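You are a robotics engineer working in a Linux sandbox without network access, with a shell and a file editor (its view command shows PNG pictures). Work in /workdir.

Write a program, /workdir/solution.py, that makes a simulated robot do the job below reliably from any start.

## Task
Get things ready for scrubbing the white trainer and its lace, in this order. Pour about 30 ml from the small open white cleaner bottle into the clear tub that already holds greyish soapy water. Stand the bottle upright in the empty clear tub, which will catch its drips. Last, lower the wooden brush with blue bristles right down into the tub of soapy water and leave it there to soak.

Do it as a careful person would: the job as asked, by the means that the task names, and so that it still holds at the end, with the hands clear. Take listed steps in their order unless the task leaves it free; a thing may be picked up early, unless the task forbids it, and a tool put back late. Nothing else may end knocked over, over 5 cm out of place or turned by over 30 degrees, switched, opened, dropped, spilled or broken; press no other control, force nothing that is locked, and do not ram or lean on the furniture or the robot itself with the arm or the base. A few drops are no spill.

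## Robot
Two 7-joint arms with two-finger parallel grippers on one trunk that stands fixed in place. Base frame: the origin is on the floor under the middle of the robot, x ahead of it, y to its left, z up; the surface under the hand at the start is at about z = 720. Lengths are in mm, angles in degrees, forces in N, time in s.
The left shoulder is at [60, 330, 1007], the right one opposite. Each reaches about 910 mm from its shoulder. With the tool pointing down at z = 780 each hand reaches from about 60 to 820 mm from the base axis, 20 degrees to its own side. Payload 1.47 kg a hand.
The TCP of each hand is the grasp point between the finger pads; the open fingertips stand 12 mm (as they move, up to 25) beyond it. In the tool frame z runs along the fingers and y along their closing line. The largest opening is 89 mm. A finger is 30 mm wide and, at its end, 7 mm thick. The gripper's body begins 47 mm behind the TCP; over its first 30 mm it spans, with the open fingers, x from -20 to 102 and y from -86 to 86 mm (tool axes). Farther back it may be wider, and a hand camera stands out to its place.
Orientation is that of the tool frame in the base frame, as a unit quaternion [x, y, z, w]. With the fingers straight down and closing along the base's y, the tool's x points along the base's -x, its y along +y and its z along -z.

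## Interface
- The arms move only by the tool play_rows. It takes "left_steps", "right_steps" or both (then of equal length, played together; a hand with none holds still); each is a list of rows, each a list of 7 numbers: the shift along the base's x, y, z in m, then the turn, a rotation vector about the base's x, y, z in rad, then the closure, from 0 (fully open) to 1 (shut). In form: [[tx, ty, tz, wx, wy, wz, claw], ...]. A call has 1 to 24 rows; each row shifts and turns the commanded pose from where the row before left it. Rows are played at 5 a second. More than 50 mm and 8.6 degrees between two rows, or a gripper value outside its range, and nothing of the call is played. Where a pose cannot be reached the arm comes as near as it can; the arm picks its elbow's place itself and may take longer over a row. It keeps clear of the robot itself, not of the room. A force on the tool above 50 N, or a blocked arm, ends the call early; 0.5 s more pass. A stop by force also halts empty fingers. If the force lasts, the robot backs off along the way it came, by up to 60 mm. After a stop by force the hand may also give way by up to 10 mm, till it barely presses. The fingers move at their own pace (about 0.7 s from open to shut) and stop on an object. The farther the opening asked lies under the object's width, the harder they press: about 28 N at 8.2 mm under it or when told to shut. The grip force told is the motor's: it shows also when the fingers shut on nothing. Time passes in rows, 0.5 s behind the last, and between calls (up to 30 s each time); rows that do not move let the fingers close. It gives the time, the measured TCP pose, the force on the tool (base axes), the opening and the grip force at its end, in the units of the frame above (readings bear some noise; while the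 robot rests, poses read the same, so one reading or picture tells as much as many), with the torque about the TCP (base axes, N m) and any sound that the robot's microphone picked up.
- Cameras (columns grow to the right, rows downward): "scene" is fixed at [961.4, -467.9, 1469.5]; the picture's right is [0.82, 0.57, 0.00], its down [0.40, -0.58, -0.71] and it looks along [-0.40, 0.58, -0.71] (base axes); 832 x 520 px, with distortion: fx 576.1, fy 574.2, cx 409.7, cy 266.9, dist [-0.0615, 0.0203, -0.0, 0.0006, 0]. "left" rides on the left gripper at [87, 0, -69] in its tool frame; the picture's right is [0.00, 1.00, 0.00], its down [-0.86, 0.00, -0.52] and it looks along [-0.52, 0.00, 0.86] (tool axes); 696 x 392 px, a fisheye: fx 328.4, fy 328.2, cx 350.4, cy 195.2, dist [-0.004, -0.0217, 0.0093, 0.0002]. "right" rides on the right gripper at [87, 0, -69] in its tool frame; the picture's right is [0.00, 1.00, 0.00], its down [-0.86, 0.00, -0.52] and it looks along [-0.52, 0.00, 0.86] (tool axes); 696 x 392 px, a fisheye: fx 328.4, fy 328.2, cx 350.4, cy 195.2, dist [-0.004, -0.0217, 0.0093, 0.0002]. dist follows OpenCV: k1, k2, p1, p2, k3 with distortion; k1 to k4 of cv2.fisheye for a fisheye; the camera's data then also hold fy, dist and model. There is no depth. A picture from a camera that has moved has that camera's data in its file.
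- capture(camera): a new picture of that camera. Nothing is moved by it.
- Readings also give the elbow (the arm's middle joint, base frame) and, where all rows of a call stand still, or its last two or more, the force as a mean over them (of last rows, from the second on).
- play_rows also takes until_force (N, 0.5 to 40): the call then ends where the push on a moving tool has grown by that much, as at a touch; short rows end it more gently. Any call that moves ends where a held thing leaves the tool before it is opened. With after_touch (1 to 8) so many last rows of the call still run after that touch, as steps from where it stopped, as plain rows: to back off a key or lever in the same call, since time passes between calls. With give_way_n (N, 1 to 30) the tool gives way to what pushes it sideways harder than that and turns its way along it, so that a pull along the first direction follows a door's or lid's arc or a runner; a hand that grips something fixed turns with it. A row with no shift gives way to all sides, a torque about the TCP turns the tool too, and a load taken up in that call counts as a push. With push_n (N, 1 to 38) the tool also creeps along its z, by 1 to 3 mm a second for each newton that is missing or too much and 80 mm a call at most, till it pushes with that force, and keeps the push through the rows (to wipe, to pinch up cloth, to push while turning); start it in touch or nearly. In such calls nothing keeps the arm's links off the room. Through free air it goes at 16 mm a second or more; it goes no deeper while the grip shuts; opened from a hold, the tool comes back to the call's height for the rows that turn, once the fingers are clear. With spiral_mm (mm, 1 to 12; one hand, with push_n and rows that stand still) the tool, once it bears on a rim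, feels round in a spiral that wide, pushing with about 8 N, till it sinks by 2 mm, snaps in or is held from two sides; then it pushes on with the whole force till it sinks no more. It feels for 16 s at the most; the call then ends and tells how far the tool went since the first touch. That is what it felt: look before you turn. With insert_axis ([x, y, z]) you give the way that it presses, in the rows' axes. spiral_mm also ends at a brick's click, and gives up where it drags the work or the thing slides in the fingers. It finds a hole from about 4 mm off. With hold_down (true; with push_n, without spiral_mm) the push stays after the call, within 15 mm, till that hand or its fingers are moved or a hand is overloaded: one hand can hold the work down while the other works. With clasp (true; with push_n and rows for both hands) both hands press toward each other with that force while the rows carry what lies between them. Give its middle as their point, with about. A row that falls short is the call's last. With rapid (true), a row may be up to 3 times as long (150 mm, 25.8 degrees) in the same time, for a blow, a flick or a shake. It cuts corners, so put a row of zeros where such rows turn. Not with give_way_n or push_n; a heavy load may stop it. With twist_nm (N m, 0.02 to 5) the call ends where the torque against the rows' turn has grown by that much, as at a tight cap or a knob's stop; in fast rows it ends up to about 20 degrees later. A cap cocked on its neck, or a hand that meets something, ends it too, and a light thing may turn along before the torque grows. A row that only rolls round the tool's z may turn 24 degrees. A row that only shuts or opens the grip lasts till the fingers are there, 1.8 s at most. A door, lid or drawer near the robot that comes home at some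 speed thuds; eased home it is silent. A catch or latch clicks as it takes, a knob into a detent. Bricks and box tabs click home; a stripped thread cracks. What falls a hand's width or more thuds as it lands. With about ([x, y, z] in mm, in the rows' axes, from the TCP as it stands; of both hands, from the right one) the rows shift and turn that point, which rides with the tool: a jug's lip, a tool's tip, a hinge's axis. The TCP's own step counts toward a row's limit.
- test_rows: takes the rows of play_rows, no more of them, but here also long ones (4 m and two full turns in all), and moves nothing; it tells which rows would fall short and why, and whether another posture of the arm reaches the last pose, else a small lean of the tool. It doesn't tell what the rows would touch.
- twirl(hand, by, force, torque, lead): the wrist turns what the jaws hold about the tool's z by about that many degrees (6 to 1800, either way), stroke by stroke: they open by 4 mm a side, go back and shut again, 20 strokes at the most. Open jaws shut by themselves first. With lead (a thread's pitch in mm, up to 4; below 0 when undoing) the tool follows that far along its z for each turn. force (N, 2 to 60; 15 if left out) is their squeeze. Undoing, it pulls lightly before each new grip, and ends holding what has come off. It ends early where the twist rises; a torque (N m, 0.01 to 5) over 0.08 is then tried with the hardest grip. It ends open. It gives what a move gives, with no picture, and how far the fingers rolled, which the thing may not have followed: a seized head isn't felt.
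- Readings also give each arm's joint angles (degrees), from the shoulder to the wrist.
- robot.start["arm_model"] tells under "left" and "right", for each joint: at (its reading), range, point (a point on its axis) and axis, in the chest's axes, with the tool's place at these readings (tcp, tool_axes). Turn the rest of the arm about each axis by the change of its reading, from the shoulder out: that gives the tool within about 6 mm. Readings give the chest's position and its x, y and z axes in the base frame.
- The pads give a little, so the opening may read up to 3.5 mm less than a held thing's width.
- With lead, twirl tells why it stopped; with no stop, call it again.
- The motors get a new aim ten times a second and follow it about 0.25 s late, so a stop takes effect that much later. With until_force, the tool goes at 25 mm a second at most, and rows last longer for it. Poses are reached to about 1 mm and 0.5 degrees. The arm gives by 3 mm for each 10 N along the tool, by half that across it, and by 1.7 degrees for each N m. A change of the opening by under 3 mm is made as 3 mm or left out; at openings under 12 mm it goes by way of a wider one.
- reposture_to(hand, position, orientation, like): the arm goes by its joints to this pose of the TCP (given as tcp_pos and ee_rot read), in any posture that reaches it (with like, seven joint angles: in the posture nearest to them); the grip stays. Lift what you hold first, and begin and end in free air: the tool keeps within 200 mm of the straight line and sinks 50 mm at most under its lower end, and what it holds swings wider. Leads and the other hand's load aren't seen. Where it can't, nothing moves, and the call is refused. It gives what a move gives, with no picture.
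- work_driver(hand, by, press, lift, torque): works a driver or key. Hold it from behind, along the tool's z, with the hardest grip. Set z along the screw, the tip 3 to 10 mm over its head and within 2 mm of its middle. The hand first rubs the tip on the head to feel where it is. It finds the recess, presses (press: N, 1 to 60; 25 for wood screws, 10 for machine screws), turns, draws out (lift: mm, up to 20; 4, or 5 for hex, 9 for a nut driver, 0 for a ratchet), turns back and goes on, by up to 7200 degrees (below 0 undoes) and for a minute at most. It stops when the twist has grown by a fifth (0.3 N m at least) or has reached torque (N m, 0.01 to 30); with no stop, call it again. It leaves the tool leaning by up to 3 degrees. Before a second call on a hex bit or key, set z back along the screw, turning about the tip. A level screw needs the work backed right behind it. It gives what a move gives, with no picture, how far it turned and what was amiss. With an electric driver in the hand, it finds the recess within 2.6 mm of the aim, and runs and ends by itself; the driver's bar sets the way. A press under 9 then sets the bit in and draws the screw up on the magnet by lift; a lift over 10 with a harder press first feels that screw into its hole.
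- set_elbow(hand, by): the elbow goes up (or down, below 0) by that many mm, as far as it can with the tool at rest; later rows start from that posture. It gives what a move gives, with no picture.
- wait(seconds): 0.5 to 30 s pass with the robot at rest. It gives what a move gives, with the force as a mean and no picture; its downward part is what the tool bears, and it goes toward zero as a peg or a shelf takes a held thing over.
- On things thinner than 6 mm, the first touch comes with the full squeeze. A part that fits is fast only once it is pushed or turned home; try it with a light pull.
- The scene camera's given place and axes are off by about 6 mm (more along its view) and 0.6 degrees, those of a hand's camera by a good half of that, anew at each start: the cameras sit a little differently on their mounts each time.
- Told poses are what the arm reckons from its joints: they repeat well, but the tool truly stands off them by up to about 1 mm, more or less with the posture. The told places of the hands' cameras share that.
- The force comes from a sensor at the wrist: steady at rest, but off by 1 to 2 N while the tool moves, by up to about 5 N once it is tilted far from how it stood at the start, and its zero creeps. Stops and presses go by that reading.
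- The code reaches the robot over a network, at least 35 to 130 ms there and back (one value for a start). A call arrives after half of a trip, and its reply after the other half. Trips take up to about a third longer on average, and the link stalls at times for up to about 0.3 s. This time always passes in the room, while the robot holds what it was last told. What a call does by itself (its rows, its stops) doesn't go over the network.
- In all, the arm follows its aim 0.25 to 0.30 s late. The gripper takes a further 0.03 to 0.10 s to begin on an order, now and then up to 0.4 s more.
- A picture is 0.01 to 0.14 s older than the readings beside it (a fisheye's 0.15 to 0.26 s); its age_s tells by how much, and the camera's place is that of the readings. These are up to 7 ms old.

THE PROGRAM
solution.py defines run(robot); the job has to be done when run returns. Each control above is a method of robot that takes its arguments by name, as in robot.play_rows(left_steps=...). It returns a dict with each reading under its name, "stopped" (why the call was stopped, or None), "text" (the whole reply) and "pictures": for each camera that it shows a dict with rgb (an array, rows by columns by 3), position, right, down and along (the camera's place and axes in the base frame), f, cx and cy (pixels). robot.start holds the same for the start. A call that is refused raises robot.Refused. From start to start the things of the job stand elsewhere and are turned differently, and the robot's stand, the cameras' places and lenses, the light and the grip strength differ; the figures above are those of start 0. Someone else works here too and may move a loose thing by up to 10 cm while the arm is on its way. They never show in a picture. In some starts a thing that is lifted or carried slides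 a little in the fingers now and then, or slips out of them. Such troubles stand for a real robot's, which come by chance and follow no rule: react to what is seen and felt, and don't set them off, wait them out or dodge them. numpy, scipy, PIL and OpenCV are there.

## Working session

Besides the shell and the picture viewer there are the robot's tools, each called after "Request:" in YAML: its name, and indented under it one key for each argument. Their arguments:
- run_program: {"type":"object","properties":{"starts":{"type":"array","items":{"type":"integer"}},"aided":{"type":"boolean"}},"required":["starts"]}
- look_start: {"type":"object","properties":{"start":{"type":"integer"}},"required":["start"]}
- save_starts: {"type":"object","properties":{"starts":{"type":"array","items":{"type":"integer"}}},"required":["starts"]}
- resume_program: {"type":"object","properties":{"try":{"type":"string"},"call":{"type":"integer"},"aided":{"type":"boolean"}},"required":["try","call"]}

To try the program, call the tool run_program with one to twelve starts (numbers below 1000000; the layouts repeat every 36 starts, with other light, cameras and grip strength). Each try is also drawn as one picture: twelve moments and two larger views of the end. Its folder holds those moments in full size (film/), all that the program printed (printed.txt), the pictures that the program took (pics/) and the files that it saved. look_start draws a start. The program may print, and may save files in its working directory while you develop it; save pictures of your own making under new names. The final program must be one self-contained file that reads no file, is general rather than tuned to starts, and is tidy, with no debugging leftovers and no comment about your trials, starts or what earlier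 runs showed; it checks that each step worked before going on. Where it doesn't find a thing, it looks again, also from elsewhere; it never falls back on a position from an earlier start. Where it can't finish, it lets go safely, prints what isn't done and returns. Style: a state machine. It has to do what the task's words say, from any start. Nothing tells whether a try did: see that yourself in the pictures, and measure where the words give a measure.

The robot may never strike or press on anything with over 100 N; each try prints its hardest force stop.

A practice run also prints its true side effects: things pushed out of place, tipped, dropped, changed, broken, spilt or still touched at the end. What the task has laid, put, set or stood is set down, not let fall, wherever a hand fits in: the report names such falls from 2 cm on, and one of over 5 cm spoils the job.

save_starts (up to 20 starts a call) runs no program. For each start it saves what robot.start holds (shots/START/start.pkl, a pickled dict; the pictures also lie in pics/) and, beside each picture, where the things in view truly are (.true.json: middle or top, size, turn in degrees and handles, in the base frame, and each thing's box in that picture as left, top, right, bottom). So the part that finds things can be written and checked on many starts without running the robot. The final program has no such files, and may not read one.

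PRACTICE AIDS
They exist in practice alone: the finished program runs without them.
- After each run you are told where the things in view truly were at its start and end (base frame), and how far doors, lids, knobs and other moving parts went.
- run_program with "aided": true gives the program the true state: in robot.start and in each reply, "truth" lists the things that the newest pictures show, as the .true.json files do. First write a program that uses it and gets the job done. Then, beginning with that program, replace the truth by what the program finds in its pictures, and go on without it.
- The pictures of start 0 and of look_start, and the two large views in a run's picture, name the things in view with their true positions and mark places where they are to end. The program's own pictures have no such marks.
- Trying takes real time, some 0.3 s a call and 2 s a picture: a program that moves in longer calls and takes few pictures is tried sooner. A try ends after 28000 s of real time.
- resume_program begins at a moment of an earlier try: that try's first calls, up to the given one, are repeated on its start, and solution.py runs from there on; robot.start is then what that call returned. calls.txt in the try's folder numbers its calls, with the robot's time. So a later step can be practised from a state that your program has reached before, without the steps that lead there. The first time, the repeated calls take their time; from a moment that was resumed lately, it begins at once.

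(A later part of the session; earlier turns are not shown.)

View /workdir/view/m0.png

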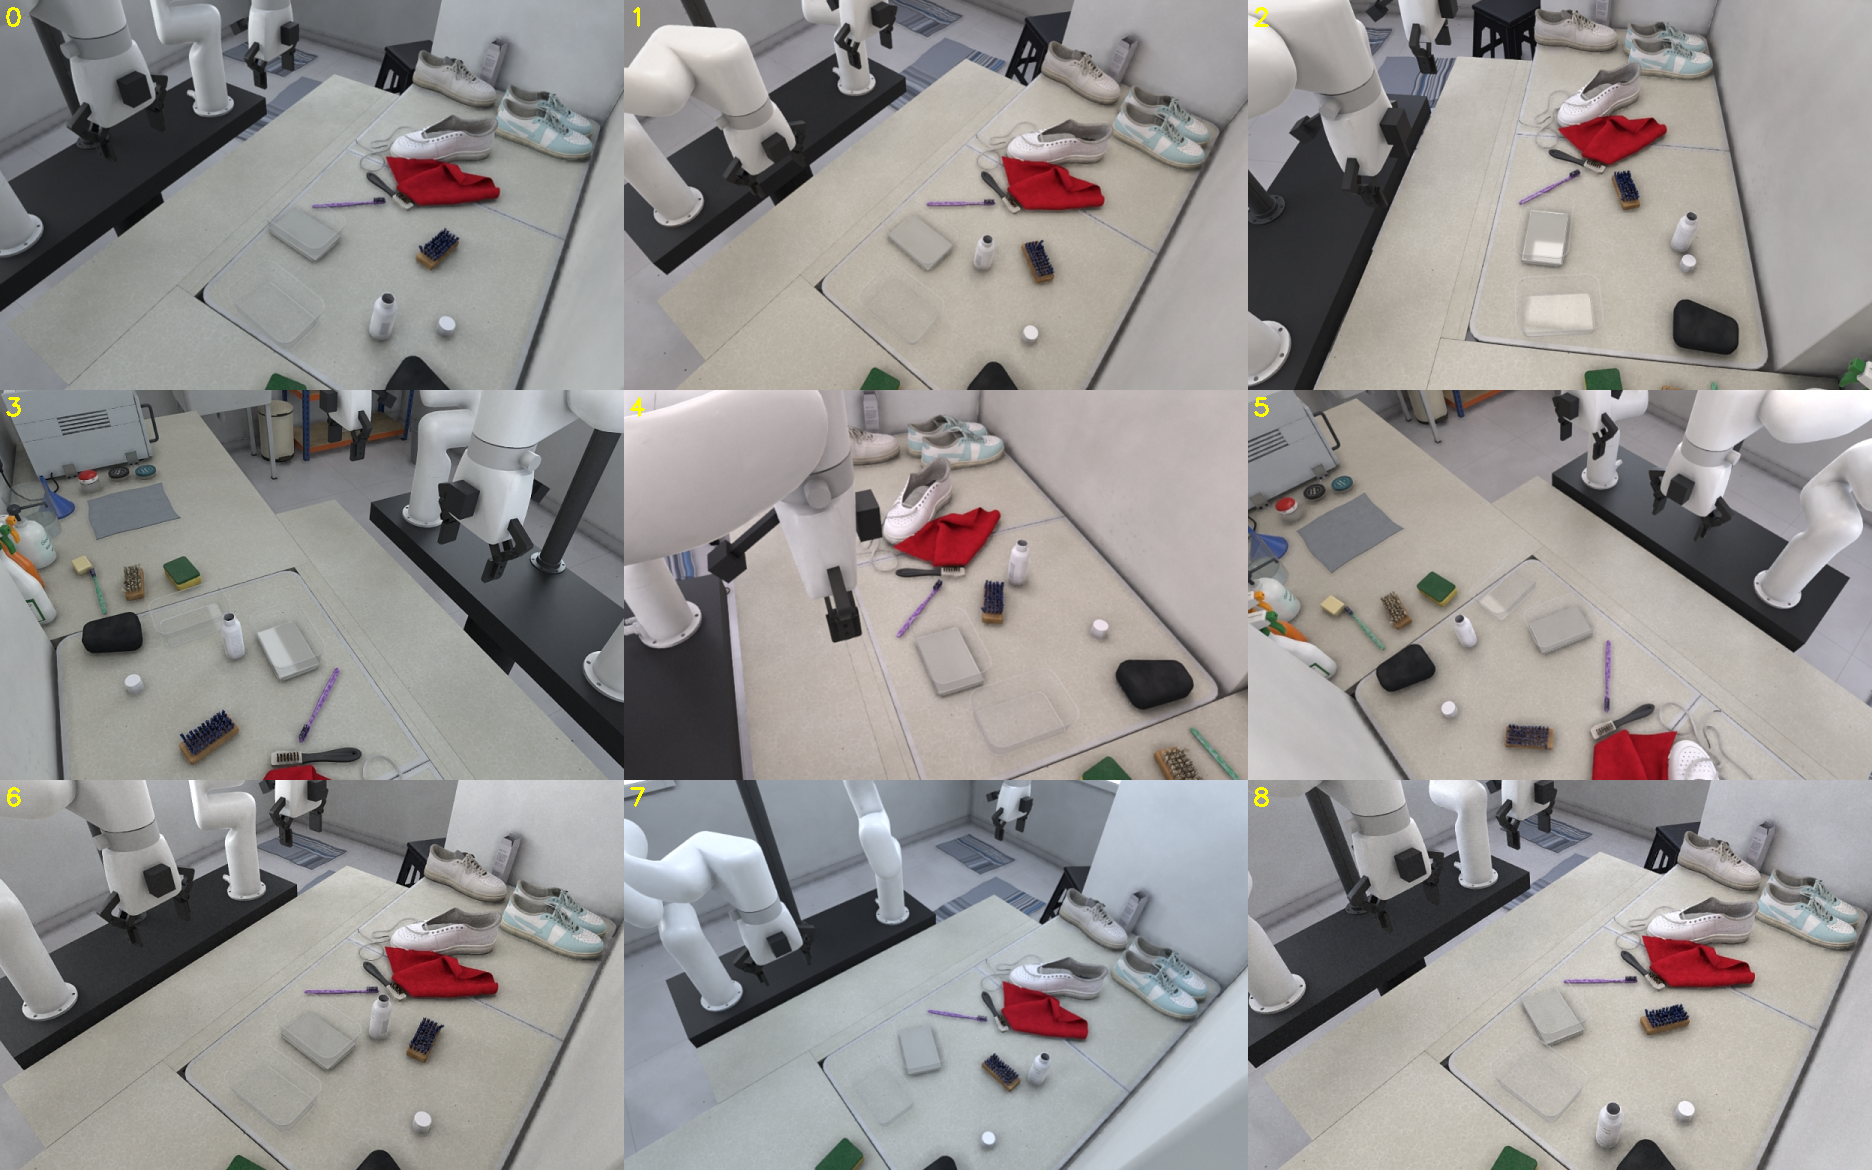

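View /workdir/view/m1.png

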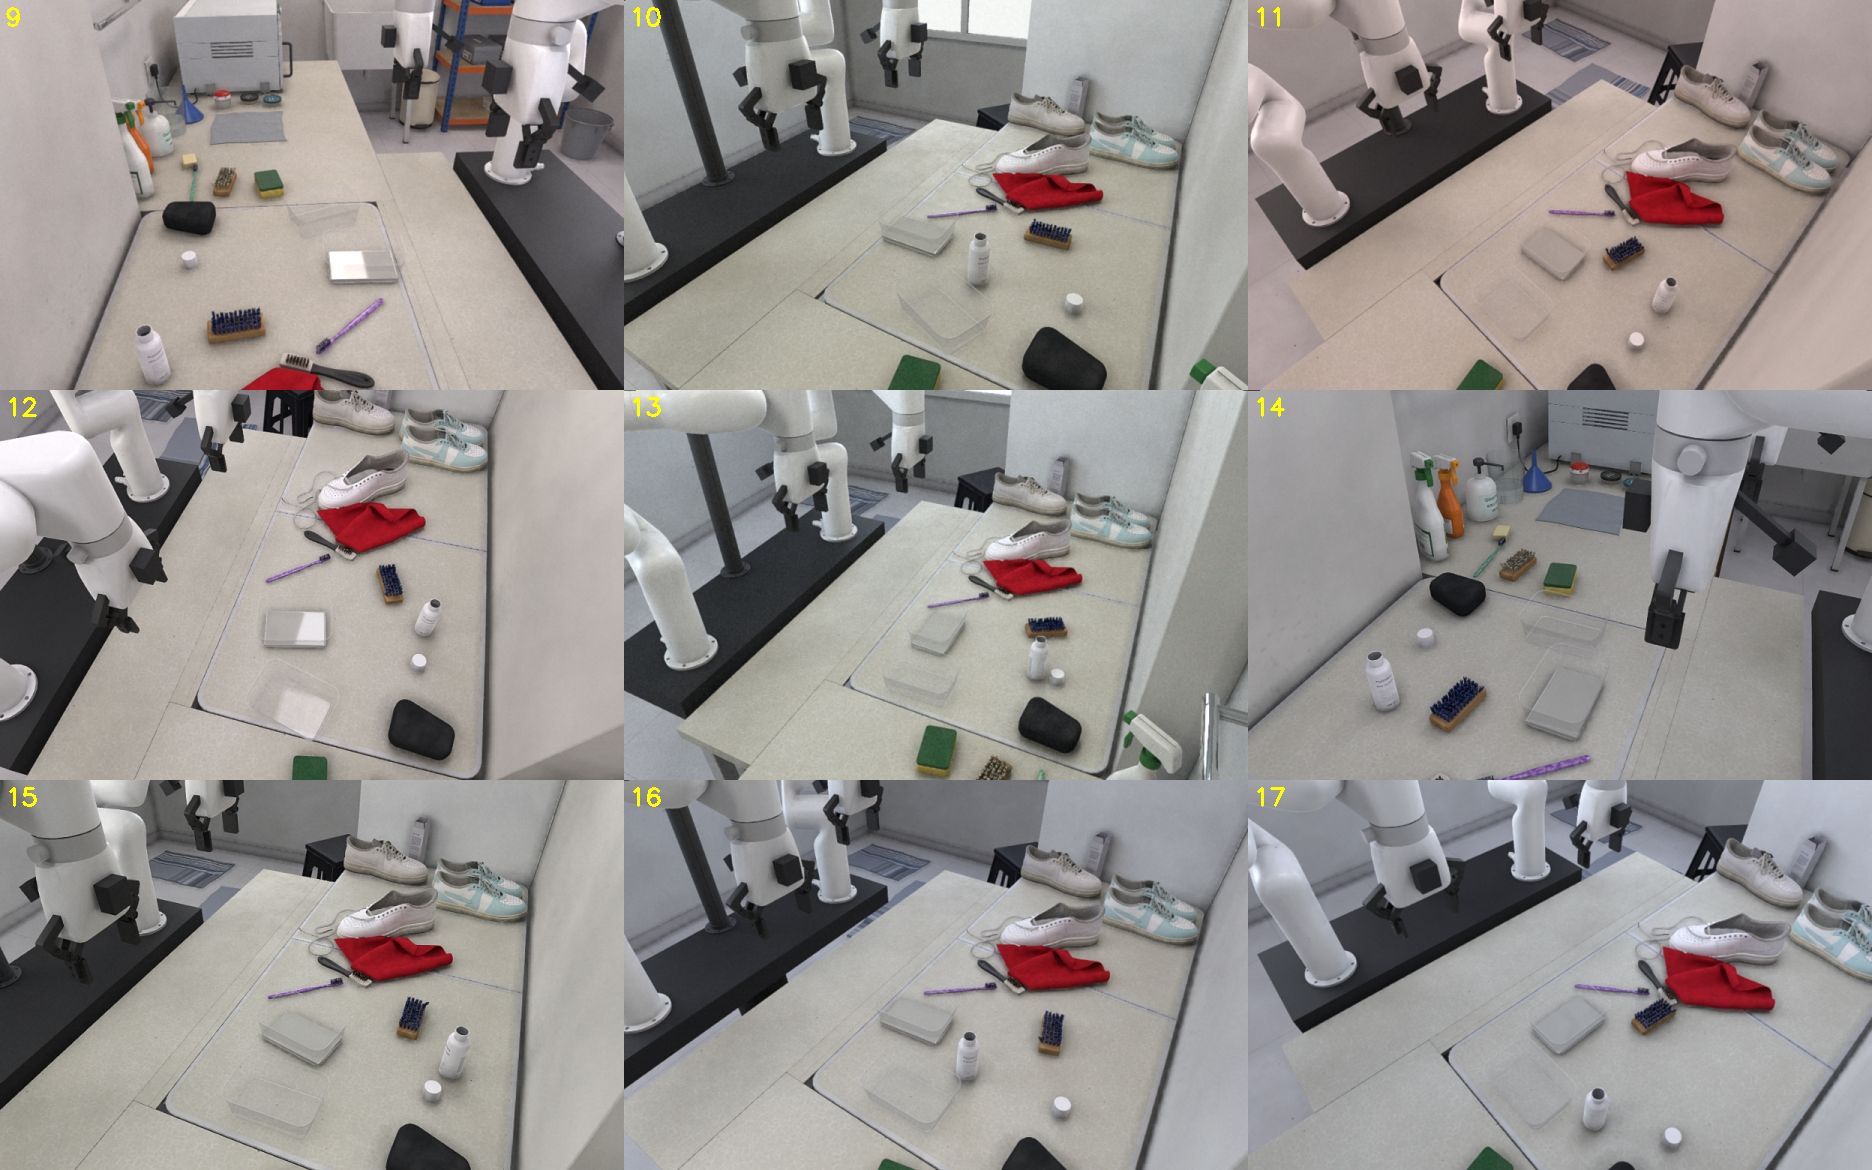

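View /workdir/view/m2.png

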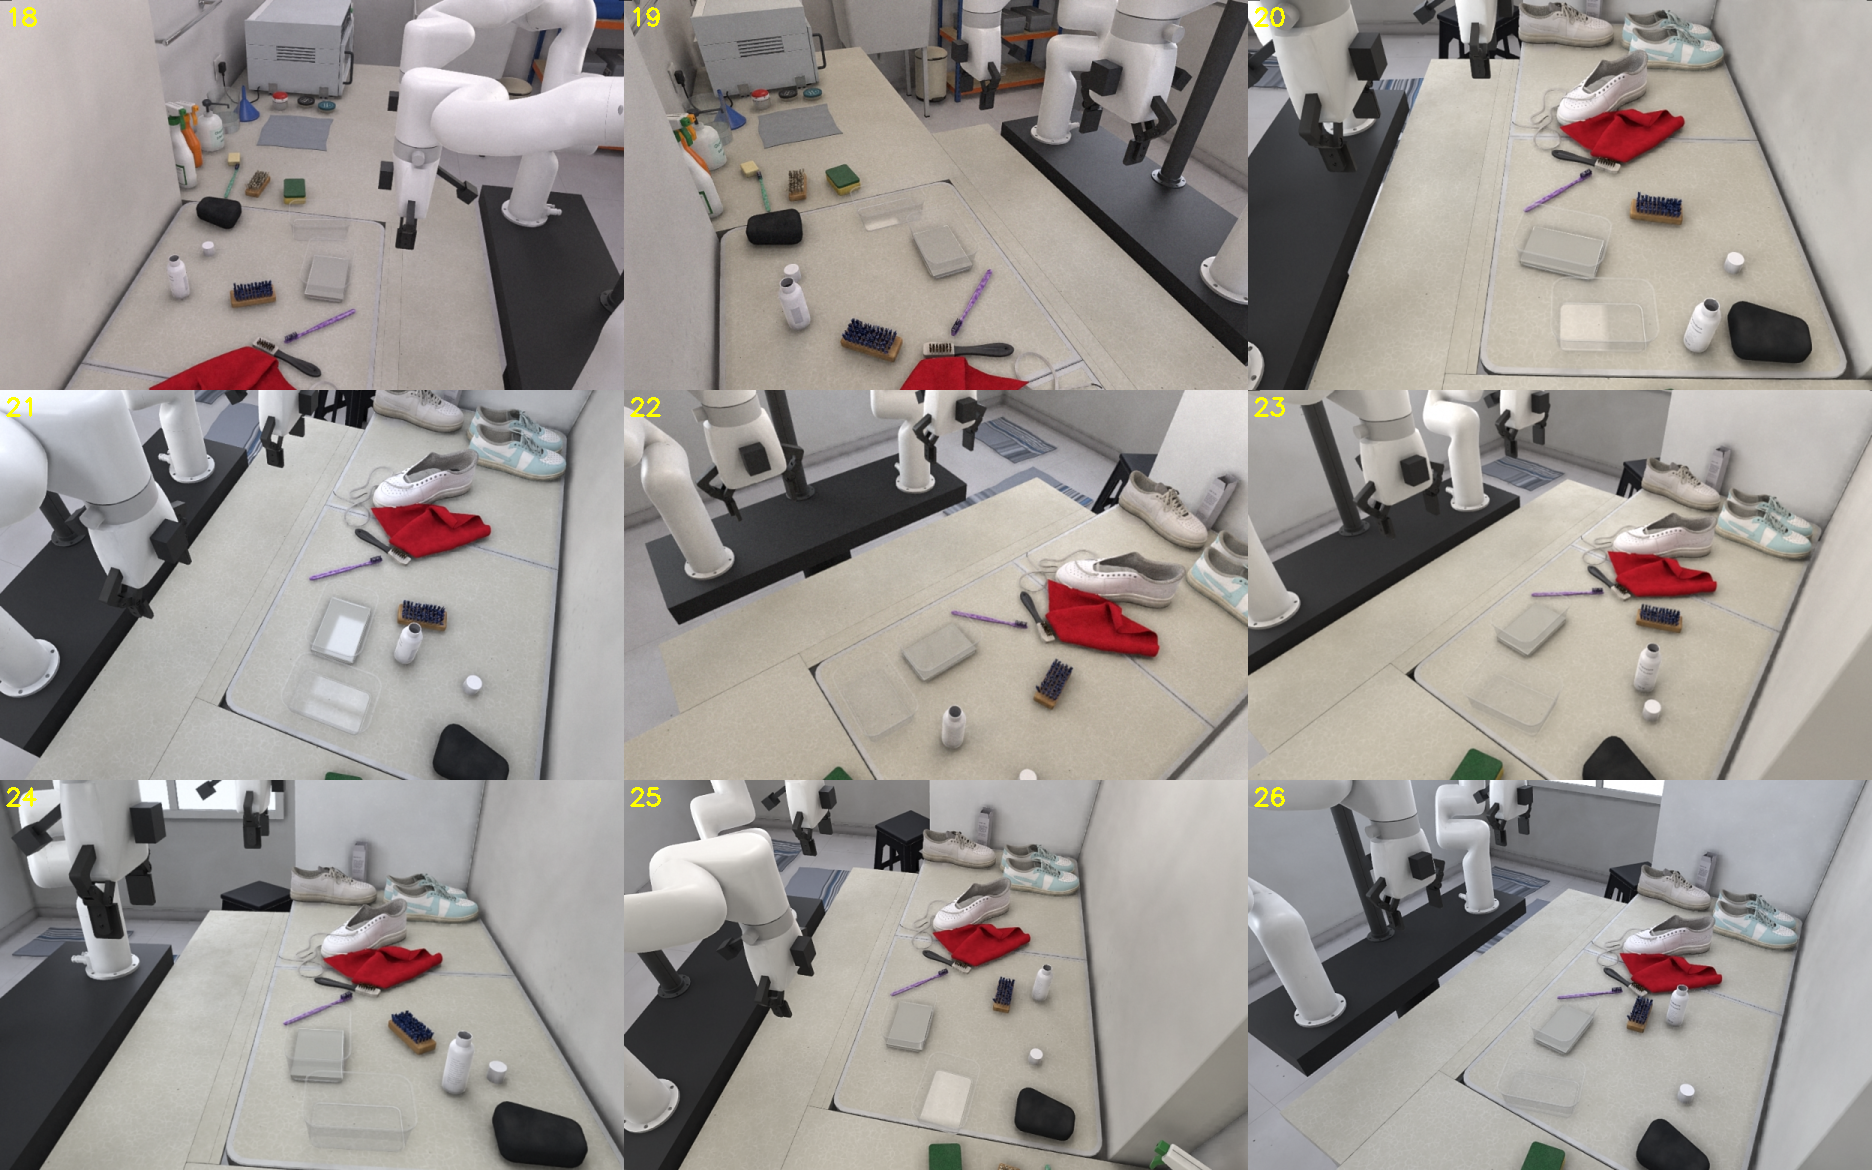

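View /workdir/view/m3.png

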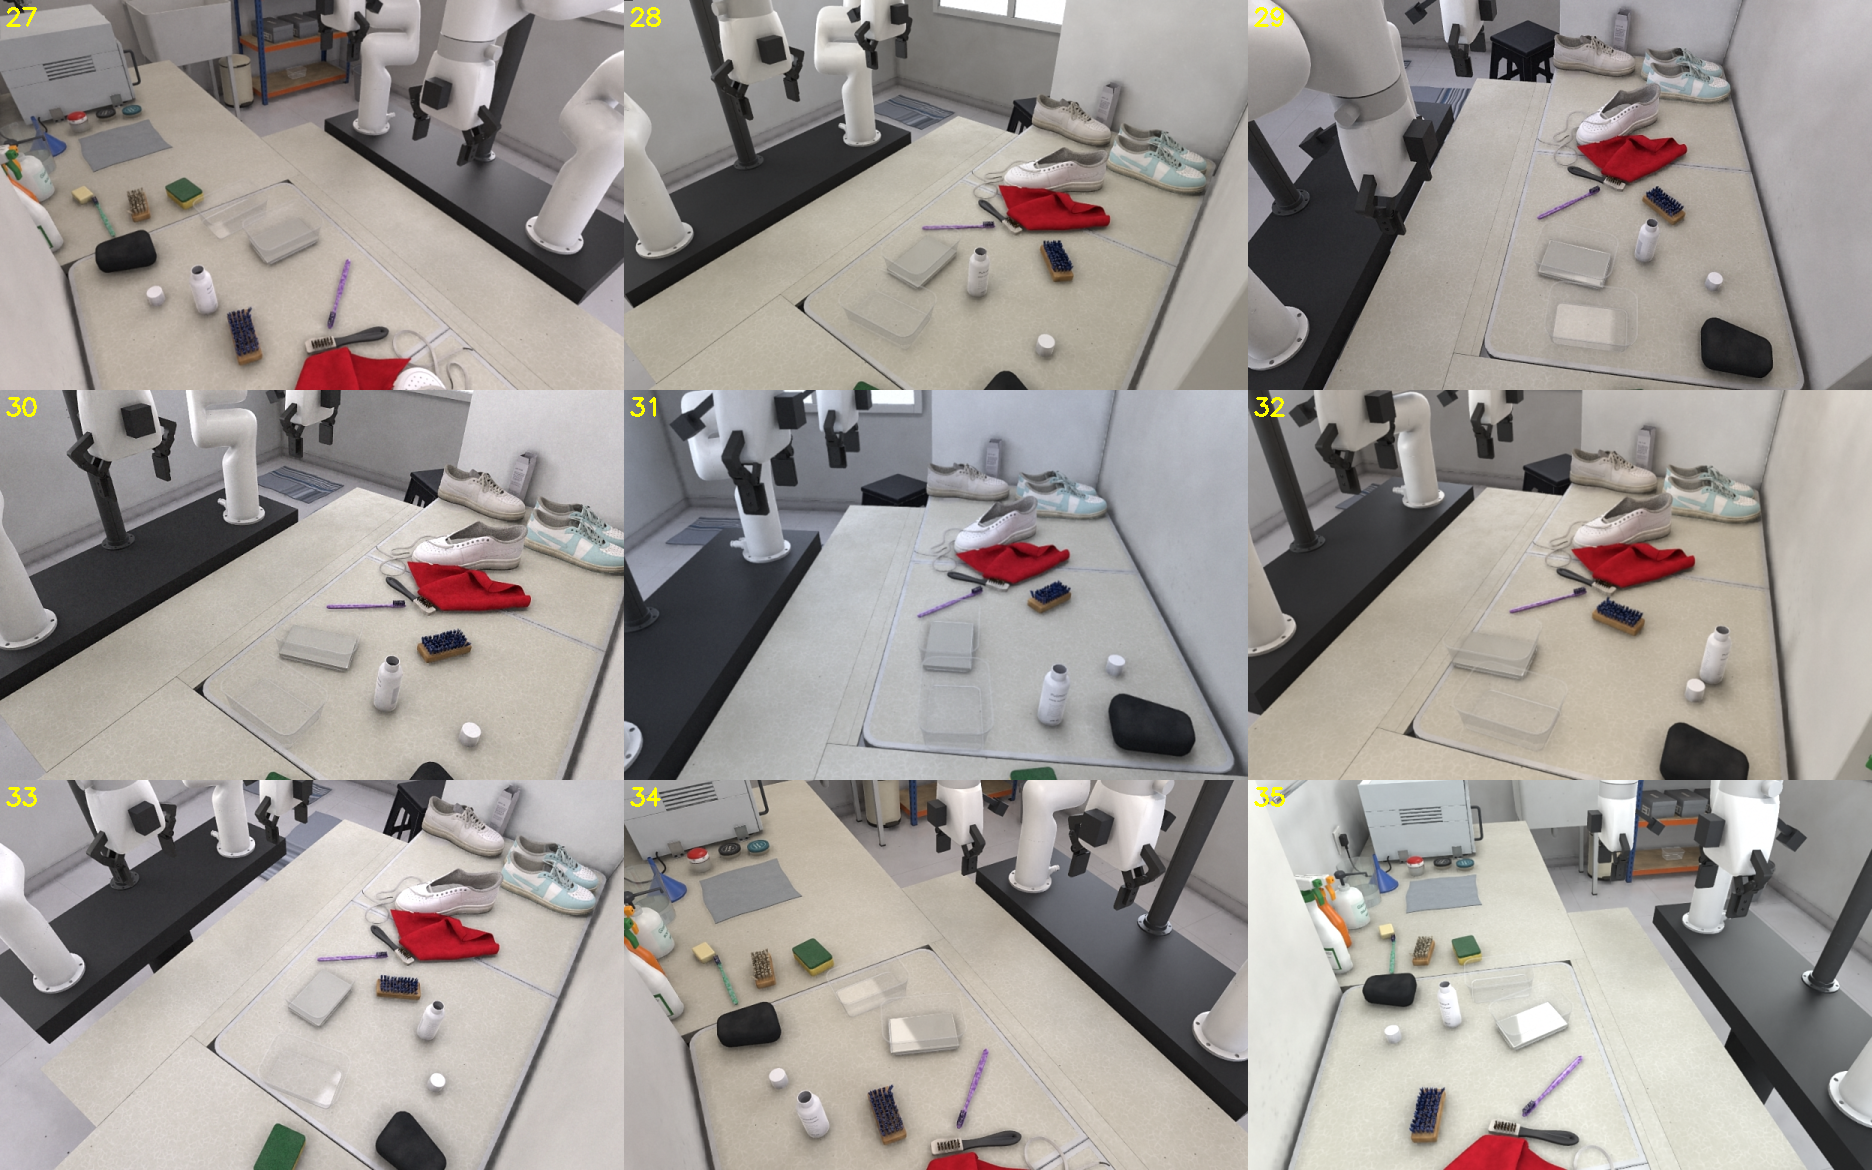

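```bash
cd /workdir; python3 - <<'E'
import pickle,json,numpy as np
for s in range(36):
    st=pickle.load(open(f'shots/{s}/start.pkl','rb'))
    T={t['name']:t for t in json.load(open(f'shots/{s}/pics/000_scene.true.json'))['things']}
    b=np.array(T['white cleaner bottle']['centre']); br=np.array(T['blue scrubbing brush']['centre'])
    ch=np.array(st['chest position'])
    o=f"{s:2d} {st['chest position']} "
    for h in ['left','right']:
        sh=ch+np.array(st['arm_model'][h]['point'][0])
        o+=f"{h[0]} {sh.round()} b {np.linalg.norm(b+[0,0,15]-sh):.0f} br {np.linalg.norm(br-sh):.0f} tcp {np.round(st[h+'_tcp_pos'])} | "
    print(o, st['pictures']['left']['f'], st['pictures']['left']['rgb'].shape, st['pictures']['scene']['f'])
E
```

```text
 0 [-0.1, 0.1, 1007.1] l [  60.  330. 1007.] b 901 br 858 tcp [ 416.  202. 1018.] | r [  60. -330. 1007.] b 863 br 995 tcp [ 429. -174. 1075.] |  328.4 (392, 696, 3) 576.1
 1 [0.0, 0.1, 1007.0] l [  60.  330. 1007.] b 791 br 877 tcp [ 364.  145. 1084.] | r [  60. -330. 1007.] b 834 br 974 tcp [ 426. -181. 1015.] |  328.4 (392, 696, 3) 529.0
 2 [0.1, -0.1, 1006.8] l [  60.  330. 1007.] b 909 br 770 tcp [ 353.  168. 1093.] | r [  60. -330. 1007.] b 927 br 901 tcp [ 366. -138. 1084.] |  328.4 (392, 696, 3) 573.4
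 3 [-0.1, -0.1, 1007.1] l [  60.  330. 1007.] b 820 br 860 tcp [ 425.  182. 1078.] | r [  60. -330. 1007.] b 751 br 932 tcp [ 403. -228. 1071.] |  328.4 (392, 696, 3) 583.2
 4 [0.1, -0.1, 1006.9] l [  60.  330. 1007.] b 788 br 736 tcp [ 387.  254. 1100.] | r [  60. -330. 1007.] b 955 br 872 tcp [ 382.  -84. 1118.] |  328.4 (392, 696, 3) 638.9
 5 [0.0, -0.1, 1006.7] l [  60.  330. 1007.] b 874 br 818 tcp [ 374.  117. 1073.] | r [  60. -330. 1007.] b 755 br 925 tcp [ 359. -158. 1100.] |  328.4 (392, 696, 3) 495.6
 6 [-0.0, 0.0, 1007.0] l [  60.  330. 1007.] b 725 br 816 tcp [ 414.  208. 1072.] | r [  60. -330. 1007.] b 818 br 928 tcp [ 429. -174. 1044.] |  328.4 (392, 696, 3) 547.6
 7 [-0.1, 0.0, 1007.1] l [  60.  330. 1007.] b 836 br 798 tcp [ 323.  633. 1085.] | r [  60. -330. 1007.] b 1006 br 929 tcp [ 429. -173. 1063.] |  328.4 (392, 696, 3) 487.4
 8 [0.1, 0.1, 1007.1] l [  60.  330. 1007.] b 939 br 810 tcp [ 418.  197. 1052.] | r [  60. -330. 1007.] b 859 br 955 tcp [ 444. -132. 1049.] |  328.4 (392, 696, 3) 546.2
 9 [-0.1, -0.2, 1007.1] l [  60.  330. 1007.] b 885 br 794 tcp [ 359.  157. 1089.] | r [  60. -330. 1007.] b 1053 br 918 tcp [ 430. -172. 1062.] |  328.4 (392, 696, 3) 601.9
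10 [0.1, -0.2, 1007.0] l [  60.  330. 1007.] b 757 br 792 tcp [ 413.  208. 1052.] | r [  60. -330. 1007.] b 761 br 950 tcp [ 435. -156. 1054.] |  328.4 (392, 696, 3) 559.1
11 [-0.1, -0.0, 1007.1] l [  60.  330. 1007.] b 891 br 760 tcp [ 346.  185. 1124.] | r [  60. -330. 1007.] b 951 br 866 tcp [ 370. -129. 1114.] |  328.4 (392, 696, 3) 533.2
12 [-0.1, -0.2, 1006.9] l [  60.  330. 1007.] b 910 br 812 tcp [ 427.  179. 1049.] | r [  60. -330. 1007.] b 957 br 937 tcp [ 425. -185. 1038.] |  328.4 (392, 696, 3) 541.5
13 [0.0, -0.0, 1006.9] l [  60.  330. 1007.] b 894 br 841 tcp [ 432.  165. 1065.] | r [  60. -330. 1007.] b 872 br 940 tcp [ 358. -160. 1103.] |  328.4 (392, 696, 3) 664.2
14 [0.2, -0.1, 1007.0] l [  60.  330. 1007.] b 851 br 761 tcp [ 411.  213. 1092.] | r [  60. -330. 1007.] b 982 br 877 tcp [ 366. -138. 1090.] |  328.4 (392, 696, 3) 664.2
15 [-0.1, 0.0, 1006.9] l [  60.  330. 1007.] b 910 br 814 tcp [ 405.  222. 1084.] | r [  60. -330. 1007.] b 1007 br 997 tcp [ 442. -137. 1053.] |  328.4 (392, 696, 3) 613.8
16 [0.0, 0.2, 1006.9] l [  60.  330. 1007.] b 824 br 872 tcp [ 368.  134. 1078.] | r [  60. -330. 1007.] b 783 br 970 tcp [ 438. -150. 1034.] |  328.4 (392, 696, 3) 554.2
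17 [0.0, 0.1, 1007.0] l [  60.  330. 1007.] b 866 br 713 tcp [ 443.  222. 1016.] | r [  60. -330. 1007.] b 780 br 853 tcp [ 427. -180. 1049.] |  328.4 (392, 696, 3) 538.3
18 [-0.1, 0.1, 1007.1] l [  60.  330. 1007.] b 908 br 769 tcp [ 426.  180. 1043.] | r [  60. -330. 1007.] b 993 br 855 tcp [ 424. -186. 1017.] |  328.4 (392, 696, 3) 664.2
19 [0.0, 0.0, 1007.0] l [  60.  330. 1007.] b 903 br 789 tcp [ 406.  223. 1086.] | r [  60. -330. 1007.] b 965 br 931 tcp [ 443. -135. 1016.] |  328.4 (392, 696, 3) 551.1
20 [0.1, 0.0, 1007.1] l [  60.  330. 1007.] b 959 br 811 tcp [ 440.  144. 1021.] | r [  60. -330. 1007.] b 781 br 851 tcp [ 339. -196. 1116.] |  328.4 (392, 696, 3) 664.2
21 [-0.1, 0.1, 1006.9] l [  60.  330. 1007.] b 805 br 797 tcp [ 436.  155. 1041.] | r [  60. -330. 1007.] b 798 br 869 tcp [ 411. -213. 1067.] |  328.4 (392, 696, 3) 584.2
22 [0.1, 0.2, 1007.0] l [  60.  330. 1007.] b 882 br 843 tcp [ 428.  179. 1070.] | r [  60. -330. 1007.] b 814 br 955 tcp [ 414. -207. 1092.] |  328.4 (392, 696, 3) 562.7
23 [-0.0, 0.0, 1007.0] l [  60.  330. 1007.] b 881 br 801 tcp [ 416.  203. 1057.] | r [  60. -330. 1007.] b 899 br 955 tcp [ 440. -141. 1036.] |  328.4 (392, 696, 3) 546.3
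24 [-0.1, -0.0, 1007.2] l [  60.  330. 1007.] b 860 br 778 tcp [ 446.  269. 1081.] | r [  60. -330. 1007.] b 853 br 880 tcp [ 364. -146. 1093.] |  328.4 (392, 696, 3) 628.6
25 [0.1, -0.2, 1006.9] l [  60.  330. 1007.] b 887 br 816 tcp [ 336.  201. 1122.] | r [  60. -330. 1007.] b 1011 br 932 tcp [ 428. -179. 1049.] |  328.4 (392, 696, 3) 540.0
26 [0.0, -0.2, 1007.0] l [  60.  330. 1007.] b 848 br 799 tcp [ 359.  157. 1106.] | r [  60. -330. 1007.] b 944 br 876 tcp [ 408. -218. 1078.] |  328.4 (392, 696, 3) 525.8
27 [0.0, 0.1, 1007.1] l [  60.  330. 1007.] b 839 br 798 tcp [ 413.  206. 1046.] | r [  60. -330. 1007.] b 873 br 913 tcp [ 364. -143. 1104.] |  328.4 (392, 696, 3) 512.5
28 [0.1, 0.1, 1007.0] l [  60.  330. 1007.] b 764 br 822 tcp [ 349.  177. 1102.] | r [  60. -330. 1007.] b 778 br 961 tcp [ 364. -143. 1105.] |  328.4 (392, 696, 3) 548.5
29 [0.1, 0.1, 1007.0] l [  60.  330. 1007.] b 808 br 816 tcp [ 371.  123. 1093.] | r [  60. -330. 1007.] b 790 br 912 tcp [ 389. -251. 1094.] |  328.4 (392, 696, 3) 566.4
30 [0.0, -0.1, 1006.9] l [  60.  330. 1007.] b 795 br 778 tcp [ 416.  203. 1070.] | r [  60. -330. 1007.] b 794 br 925 tcp [ 359. -158. 1097.] |  328.4 (392, 696, 3) 582.7
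31 [-0.0, -0.0, 1007.1] l [  60.  330. 1007.] b 883 br 800 tcp [ 369.  130. 1077.] | r [  60. -330. 1007.] b 756 br 944 tcp [ 355. -165. 1117.] |  328.4 (392, 696, 3) 604.0
32 [-0.2, 0.2, 1006.8] l [  60.  330. 1007.] b 1026 br 826 tcp [ 463.   -8. 1061.] | r [  60. -330. 1007.] b 907 br 772 tcp [ 371. -276. 1097.] |  328.4 (392, 696, 3) 646.2
33 [-0.0, -0.0, 1007.0] l [  60.  330. 1007.] b 884 br 784 tcp [ 438.  148. 1041.] | r [  60. -330. 1007.] b 936 br 892 tcp [ 364. -146. 1093.] |  328.4 (392, 696, 3) 529.2
34 [-0.1, 0.3, 1007.0] l [  60.  330. 1007.] b 866 br 763 tcp [ 365.  142. 1106.] | r [  60. -330. 1007.] b 937 br 873 tcp [ 438. -150. 1021.] |  328.4 (392, 696, 3) 585.9
35 [-0.1, 0.3, 1007.1] l [  60.  330. 1007.] b 881 br 860 tcp [ 363.  148. 1105.] | r [  60. -330. 1007.] b 836 br 995 tcp [ 433. -162. 1026.] |  328.4 (392, 696, 3) 545.9
```

```bash
cd /workdir; cat > dev/lib.py <<'E'
import numpy as np, cv2, pickle, json
from scipy.spatial.transform import Rotation as Rot
def unit(v):
    v=np.asarray(v,float); return v/np.linalg.norm(v)
def rotv(v): return Rot.from_rotvec(v).as_matrix()
class Arm:
    def __init__(s,start,hand):
        m=start['arm_model'][hand]; ch=np.array(start['chest position']); A=np.array(start['chest axes']).T
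        s.at=np.array(m['at']); s.rng=np.array(m['range'])
        s.pts=np.array(m['point'])@A.T+ch; s.ax=np.array(m['axis'])@A.T; s.ax/=np.linalg.norm(s.ax,axis=1)[:,None]
        s.tcp=A@np.array(m['tcp'])+ch; s.R=Rot.from_matrix(A@np.array(m['tool_axes']).T).as_matrix()
        s.shoulder=s.pts[1]
    def fk(s,q):
        R=np.eye(3);t=np.zeros(3);P=[];X=[]
        Rs=Rot.from_rotvec(s.ax*np.radians(q-s.at)[:,None]).as_matrix()
        for i in range(7):
            P.append(R@s.pts[i]+t);X.append(R@s.ax[i])
            t=R@(s.pts[i]-Rs[i]@s.pts[i])+t;R=R@Rs[i]
        return R@s.tcp+t,R@s.R,np.array(P),np.array(X)
    def ik(s,p,R,q,n=80):
        q=np.array(q,float)
        for _ in range(n):
            t,Q,P,X=s.fk(q)
            e=np.r_[p-t,200*Rot.from_matrix(R@Q.T).as_rotvec()]
            if np.linalg.norm(e)<0.2: break
            J=np.vstack([np.cross(X,t-P).T,200*X.T])
            d=J.T@np.linalg.solve(J@J.T+(25+2*np.linalg.norm(e))*np.eye(6),e)
            d*=min(1,0.3/np.abs(d).max())
            q=np.clip(q+np.degrees(d),s.rng[:,0]+3,s.rng[:,1]-3)
        return q,np.linalg.norm(e)
def side(yaw,pitch):
    y,p=np.radians([yaw,pitch])
    z=np.array([np.cos(y)*np.cos(p),np.sin(y)*np.cos(p),-np.sin(p)])
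    x=np.array([np.cos(y)*np.sin(p),np.sin(y)*np.sin(p),np.cos(p)])
    return np.c_[x,np.cross(z,x),z]
class Cam:
    def __init__(s,d):
        s.d=d;s.o=np.array(d['position'],float);s.R=np.array([d['right'],d['down'],d['along']],float)
        s.f=np.array([d['f'],d.get('fy',d['f'])]);s.c=np.array([d['cx'],d['cy']]);s.k=np.array(d['dist'],float);s.fish=d['model']=='fisheye';s.rgb=d.get('rgb')
    def px(s,P):
        c=(np.asarray(P,float)-s.o)@s.R.T;x,y,z=c[...,0],c[...,1],c[...,2];k=s.k
        if s.fish:
            r=np.hypot(x,y)+1e-9;t=np.arctan2(r,z);t2=t*t
            g=t*(1+t2*(k[0]+t2*(k[1]+t2*(k[2]+t2*k[3]))))/r;u,v=x*g,y*g
        else:
            x=x/z;y=y/z;r=x*x+y*y;g=1+r*(k[0]+r*(k[1]+r*k[4]))
            u=x*g+2*k[2]*x*y+k[3]*(r+2*x*x);v=y*g+k[2]*(r+2*y*y)+2*k[3]*x*y
        return np.stack([u,v],-1)*s.f+s.c
    def ray(s,uv):
        uv=np.asarray(uv,float).reshape(-1,1,2);K=np.array([[s.f[0],0,s.c[0]],[0,s.f[1],s.c[1]],[0,0,1]])
        n=(cv2.fisheye.undistortPoints(uv,K,s.k) if s.fish else cv2.undistortPoints(uv,K,s.k)).reshape(-1,2)
        d=np.c_[n,np.ones(len(n))]@s.R;return d/np.linalg.norm(d,axis=1)[:,None]
    def hit(s,uv,z):
        d=s.ray(uv);return s.o+d*((z-s.o[2])/d[:,2])[:,None]
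def load_start(s):
    st=pickle.load(open(f'/workdir/shots/{s}/start.pkl','rb'))
    T={t['name']:t for t in json.load(open(f'/workdir/shots/{s}/pics/000_scene.true.json'))['things']}
    return st,T
BOT,WET,DRY,BRU='white cleaner bottle','right plastic tub','left plastic tub','blue scrubbing brush'
class Mover:
    def __init__(s,robot):
        s.r=robot;s.last=robot.start;s.claw={'left':0.,'right':0.}
    def pose(s,h): return np.array(s.last[h+'_tcp_pos'],float),Rot.from_quat(s.last[h+'_ee_rot']).as_matrix()
    def rows(s,h,path,**kw):
        p,R=s.pose(h);rows=[]
        for p2,R2 in path:
            rows.append([*((p2-p)/1000),*Rot.from_matrix(R2@R.T).as_rotvec(),s.claw[h]]);p,R=p2,R2
        for i in range(0,len(rows),24):
            s.last=s.r.play_rows(**{h+'_steps':[[float(x) for x in r] for r in rows[i:i+24]]},**kw)
            if s.last['stopped']: print('STOPPED',s.last['stopped']);break
        return s.last
    def go(s,h,p2,R2=None,mm=35,deg=7,**kw):
        p,R=s.pose(h);R2=R if R2 is None else R2;p2=np.array(p2,float)
        w=Rot.from_matrix(R2@R.T).as_rotvec()
        n=int(max(1,np.ceil(np.linalg.norm(p2-p)/mm),np.ceil(np.degrees(np.linalg.norm(w))/deg)))
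        return s.rows(h,[(p+(p2-p)*i/n,rotv(w*i/n)@R) for i in range(1,n+1)],**kw)
    def grip(s,h,c):
        s.claw[h]=c;s.last=s.r.play_rows(**{h+'_steps':[[0,0,0,0,0,0,c]]});return s.last
    def show(s,h,tag=''):
        l=s.last;print(tag,'t',l['t'],l[h+'_tcp_pos'],'F',l[h+'_contact_force'],'T',l[h+'_ft_torque'],'w',l[h+'_grip_width'],l[h+'_grasp_force'],'q',l[h+'_joint angles'],'el',l[h+'_elbow'])
E
cat > dev/reach.py <<'E'
import sys;sys.path.insert(0,'/workdir/dev')
from lib import *
for s in range(36):
    st,T=load_start(s);b=np.array(T[BRU]['centre']);yaw=T[BRU]['yaw']
    o=f'{s:2d}'
    h='left' if s!=32 else 'right'
    sh=Arm(st,h).shoulder;p=np.r_[b[:2],748.]
    d=p-sh;az=np.degrees(np.arctan2(d[1],d[0]));rel=(yaw-az+90)%180-90
    def need(z):
        # least shoulder to wrist distance for tool direction z
        f=p-247*z-sh;a=f@z;r=np.linalg.norm(f-a*z);return np.hypot(a,r-76)
    best=None
    for t in range(0,70,2):
        ax=np.radians(az+rel);z=np.array([np.cos(ax)*np.sin(np.radians(t)),np.sin(ax)*np.sin(np.radians(t)),-np.cos(np.radians(t))])
        if need(z)<640: best=t;break
    for t in range(0,70,2):
        ax=np.radians(az);z=np.array([np.cos(ax)*np.sin(np.radians(t)),np.sin(ax)*np.sin(np.radians(t)),-np.cos(np.radians(t))])
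        if need(z)<640: break
    print(o,'horiz %.0f rel %.0f'%(np.hypot(*d[:2]),rel),'aligned tilt',best,'radial tilt',t)
E
python3 dev/reach.py
python3 - <<'E'
import cv2,numpy as np
a=cv2.imread('/workdir/shots/14/pics/000_scene.png')[0:380,480:800]
b=cv2.imread('/workdir/shots/22/pics/000_scene.png')[0:190,80:240]
c=cv2.imread('/workdir/shots/24/pics/000_scene.png')[270:520,360:720]
top=np.hstack([cv2.resize(a,None,fx=2,fy=2,interpolation=cv2.INTER_CUBIC),cv2.resize(b,None,fx=4,fy=4,interpolation=cv2.INTER_CUBIC)])
cv2.imwrite('/workdir/view/a.png',top)
cv2.imwrite('/workdir/view/b.png',cv2.resize(c,None,fx=3.5,fy=3.5,interpolation=cv2.INTER_CUBIC))
E
```

```text
 0 horiz 815 rel 87 aligned tilt None radial tilt 28
 1 horiz 835 rel -24 aligned tilt 40 radial tilt 36
 2 horiz 721 rel -60 aligned tilt 4 radial tilt 2
 3 horiz 817 rel 33 aligned tilt 36 radial tilt 28
 4 horiz 685 rel 78 aligned tilt 0 radial tilt 0
 5 horiz 772 rel -33 aligned tilt 18 radial tilt 16
 6 horiz 770 rel -67 aligned tilt None radial tilt 14
 7 horiz 751 rel 14 aligned tilt 10 radial tilt 10
 8 horiz 764 rel 65 aligned tilt 46 radial tilt 12
 9 horiz 747 rel 21 aligned tilt 8 radial tilt 8
10 horiz 745 rel 14 aligned tilt 8 radial tilt 8
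11 horiz 710 rel -89 aligned tilt 0 radial tilt 0
12 horiz 766 rel -55 aligned tilt 24 radial tilt 14
13 horiz 796 rel 44 aligned tilt 34 radial tilt 22
14 horiz 711 rel -84 aligned tilt 0 radial tilt 0
15 horiz 768 rel -83 aligned tilt None radial tilt 14
16 horiz 829 rel -61 aligned tilt None radial tilt 32
17 horiz 660 rel -83 aligned tilt 0 radial tilt 0
18 horiz 719 rel 40 aligned tilt 2 radial tilt 2
19 horiz 741 rel -29 aligned tilt 8 radial tilt 8
20 horiz 765 rel 13 aligned tilt 14 radial tilt 12
21 horiz 750 rel 29 aligned tilt 10 radial tilt 10
22 horiz 799 rel -56 aligned tilt None radial tilt 22
23 horiz 754 rel 31 aligned tilt 12 radial tilt 10
24 horiz 730 rel -44 aligned tilt 6 radial tilt 4
25 horiz 770 rel -81 aligned tilt None radial tilt 14
26 horiz 752 rel -64 aligned tilt 24 radial tilt 10
27 horiz 751 rel 90 aligned tilt None radial tilt 10
28 horiz 776 rel -36 aligned tilt 20 radial tilt 16
29 horiz 770 rel -30 aligned tilt 16 radial tilt 14
30 horiz 730 rel 67 aligned tilt 10 radial tilt 4
31 horiz 753 rel 52 aligned tilt 16 radial tilt 10
32 horiz 723 rel -39 aligned tilt 4 radial tilt 2
33 horiz 736 rel 45 aligned tilt 8 radial tilt 6
34 horiz 714 rel -82 aligned tilt 0 radial tilt 0
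35 horiz 816 rel -89 aligned tilt None radial tilt 28
```

View /workdir/view/a.png

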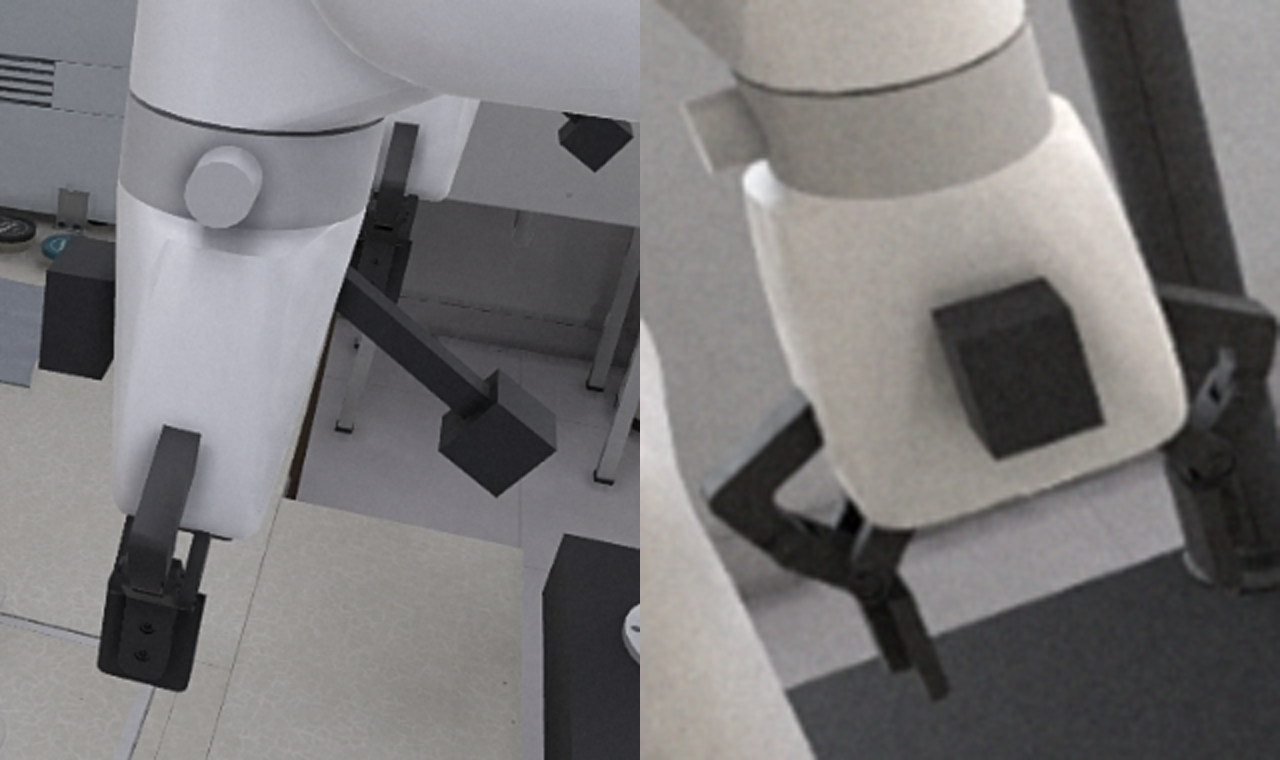

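View /workdir/view/b.png

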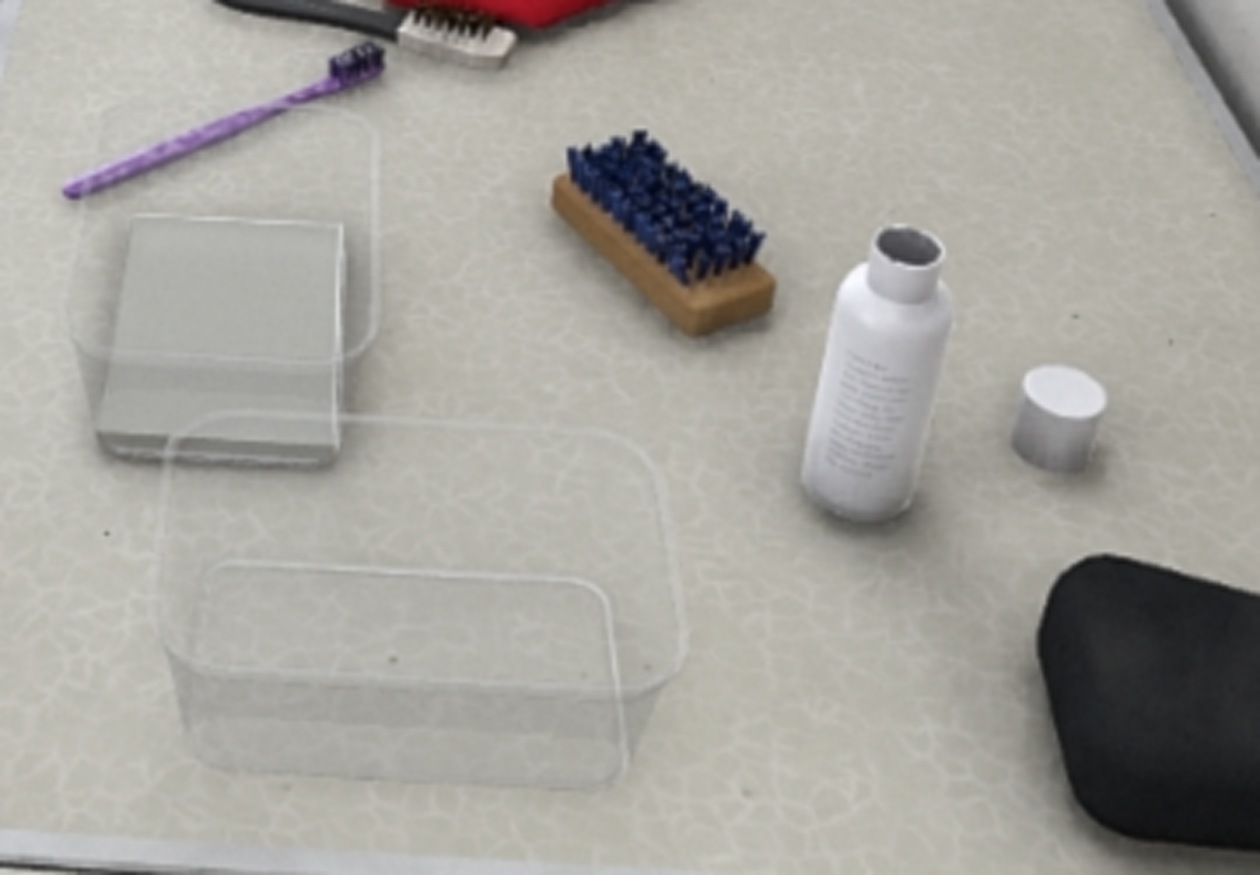

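```bash
cd /workdir; cat > solution.py <<'E'
import sys;sys.path.insert(0,'/workdir/dev')
from lib import *
def run(robot):
    T={t['name']:t for t in robot.start['truth']}
    print([k for k in T]); print(T[BOT],T[WET])
    m=Mover(robot);h='right';arm=Arm(robot.start,h)
    b=np.array(T[BOT]['centre']);d=b-arm.shoulder;az=np.degrees(np.arctan2(d[1],d[0]))
    R=side(az,50);p=np.array([500,-100,980.])
    q0=np.array(robot.start[h+'_joint angles']);q0[6]+=180
    q,e=arm.ik(p,R,q0);print(q,e)
    r=robot.reposture_to(hand=h,position=list(p),orientation=list(Rot.from_matrix(R).as_quat()),like=list(q));m.last=r
    print(r['text']);print(r.keys(),r['pictures'].keys())
    r=robot.capture(camera=h);print(r['text'],r.keys())
    R=side(az,35);g=np.array([b[0],b[1],720+70.])
    m.go(h,g-R[:,2]*110+[0,0,50],R);print(m.last['text'],m.last['pictures'].keys())
    robot.capture(camera=h)
    m.go(h,g-R[:,2]*70,R);m.show(h);robot.capture(camera=h)
    m.go(h,g-R[:,2]*4,R,mm=15);m.show(h);robot.capture(camera=h)
    for i in range(3):
        m.last=robot.wait(seconds=2);m.show(h,'wait')
    print(m.last['text'])
    m.grip(h,1.0);m.show(h,'grip');robot.capture(camera=h);robot.capture(camera='scene')
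    m.go(h,g+[-20,0,80],R,mm=15);m.show(h,'lift')
    for i in range(4):
        m.last=robot.wait(seconds=2);m.show(h,'wait')
    m.last=robot.wait(seconds=20);m.show(h,'wait');print(m.last['text'])
    robot.capture(camera=h)
E
```

```text
(no output)
```

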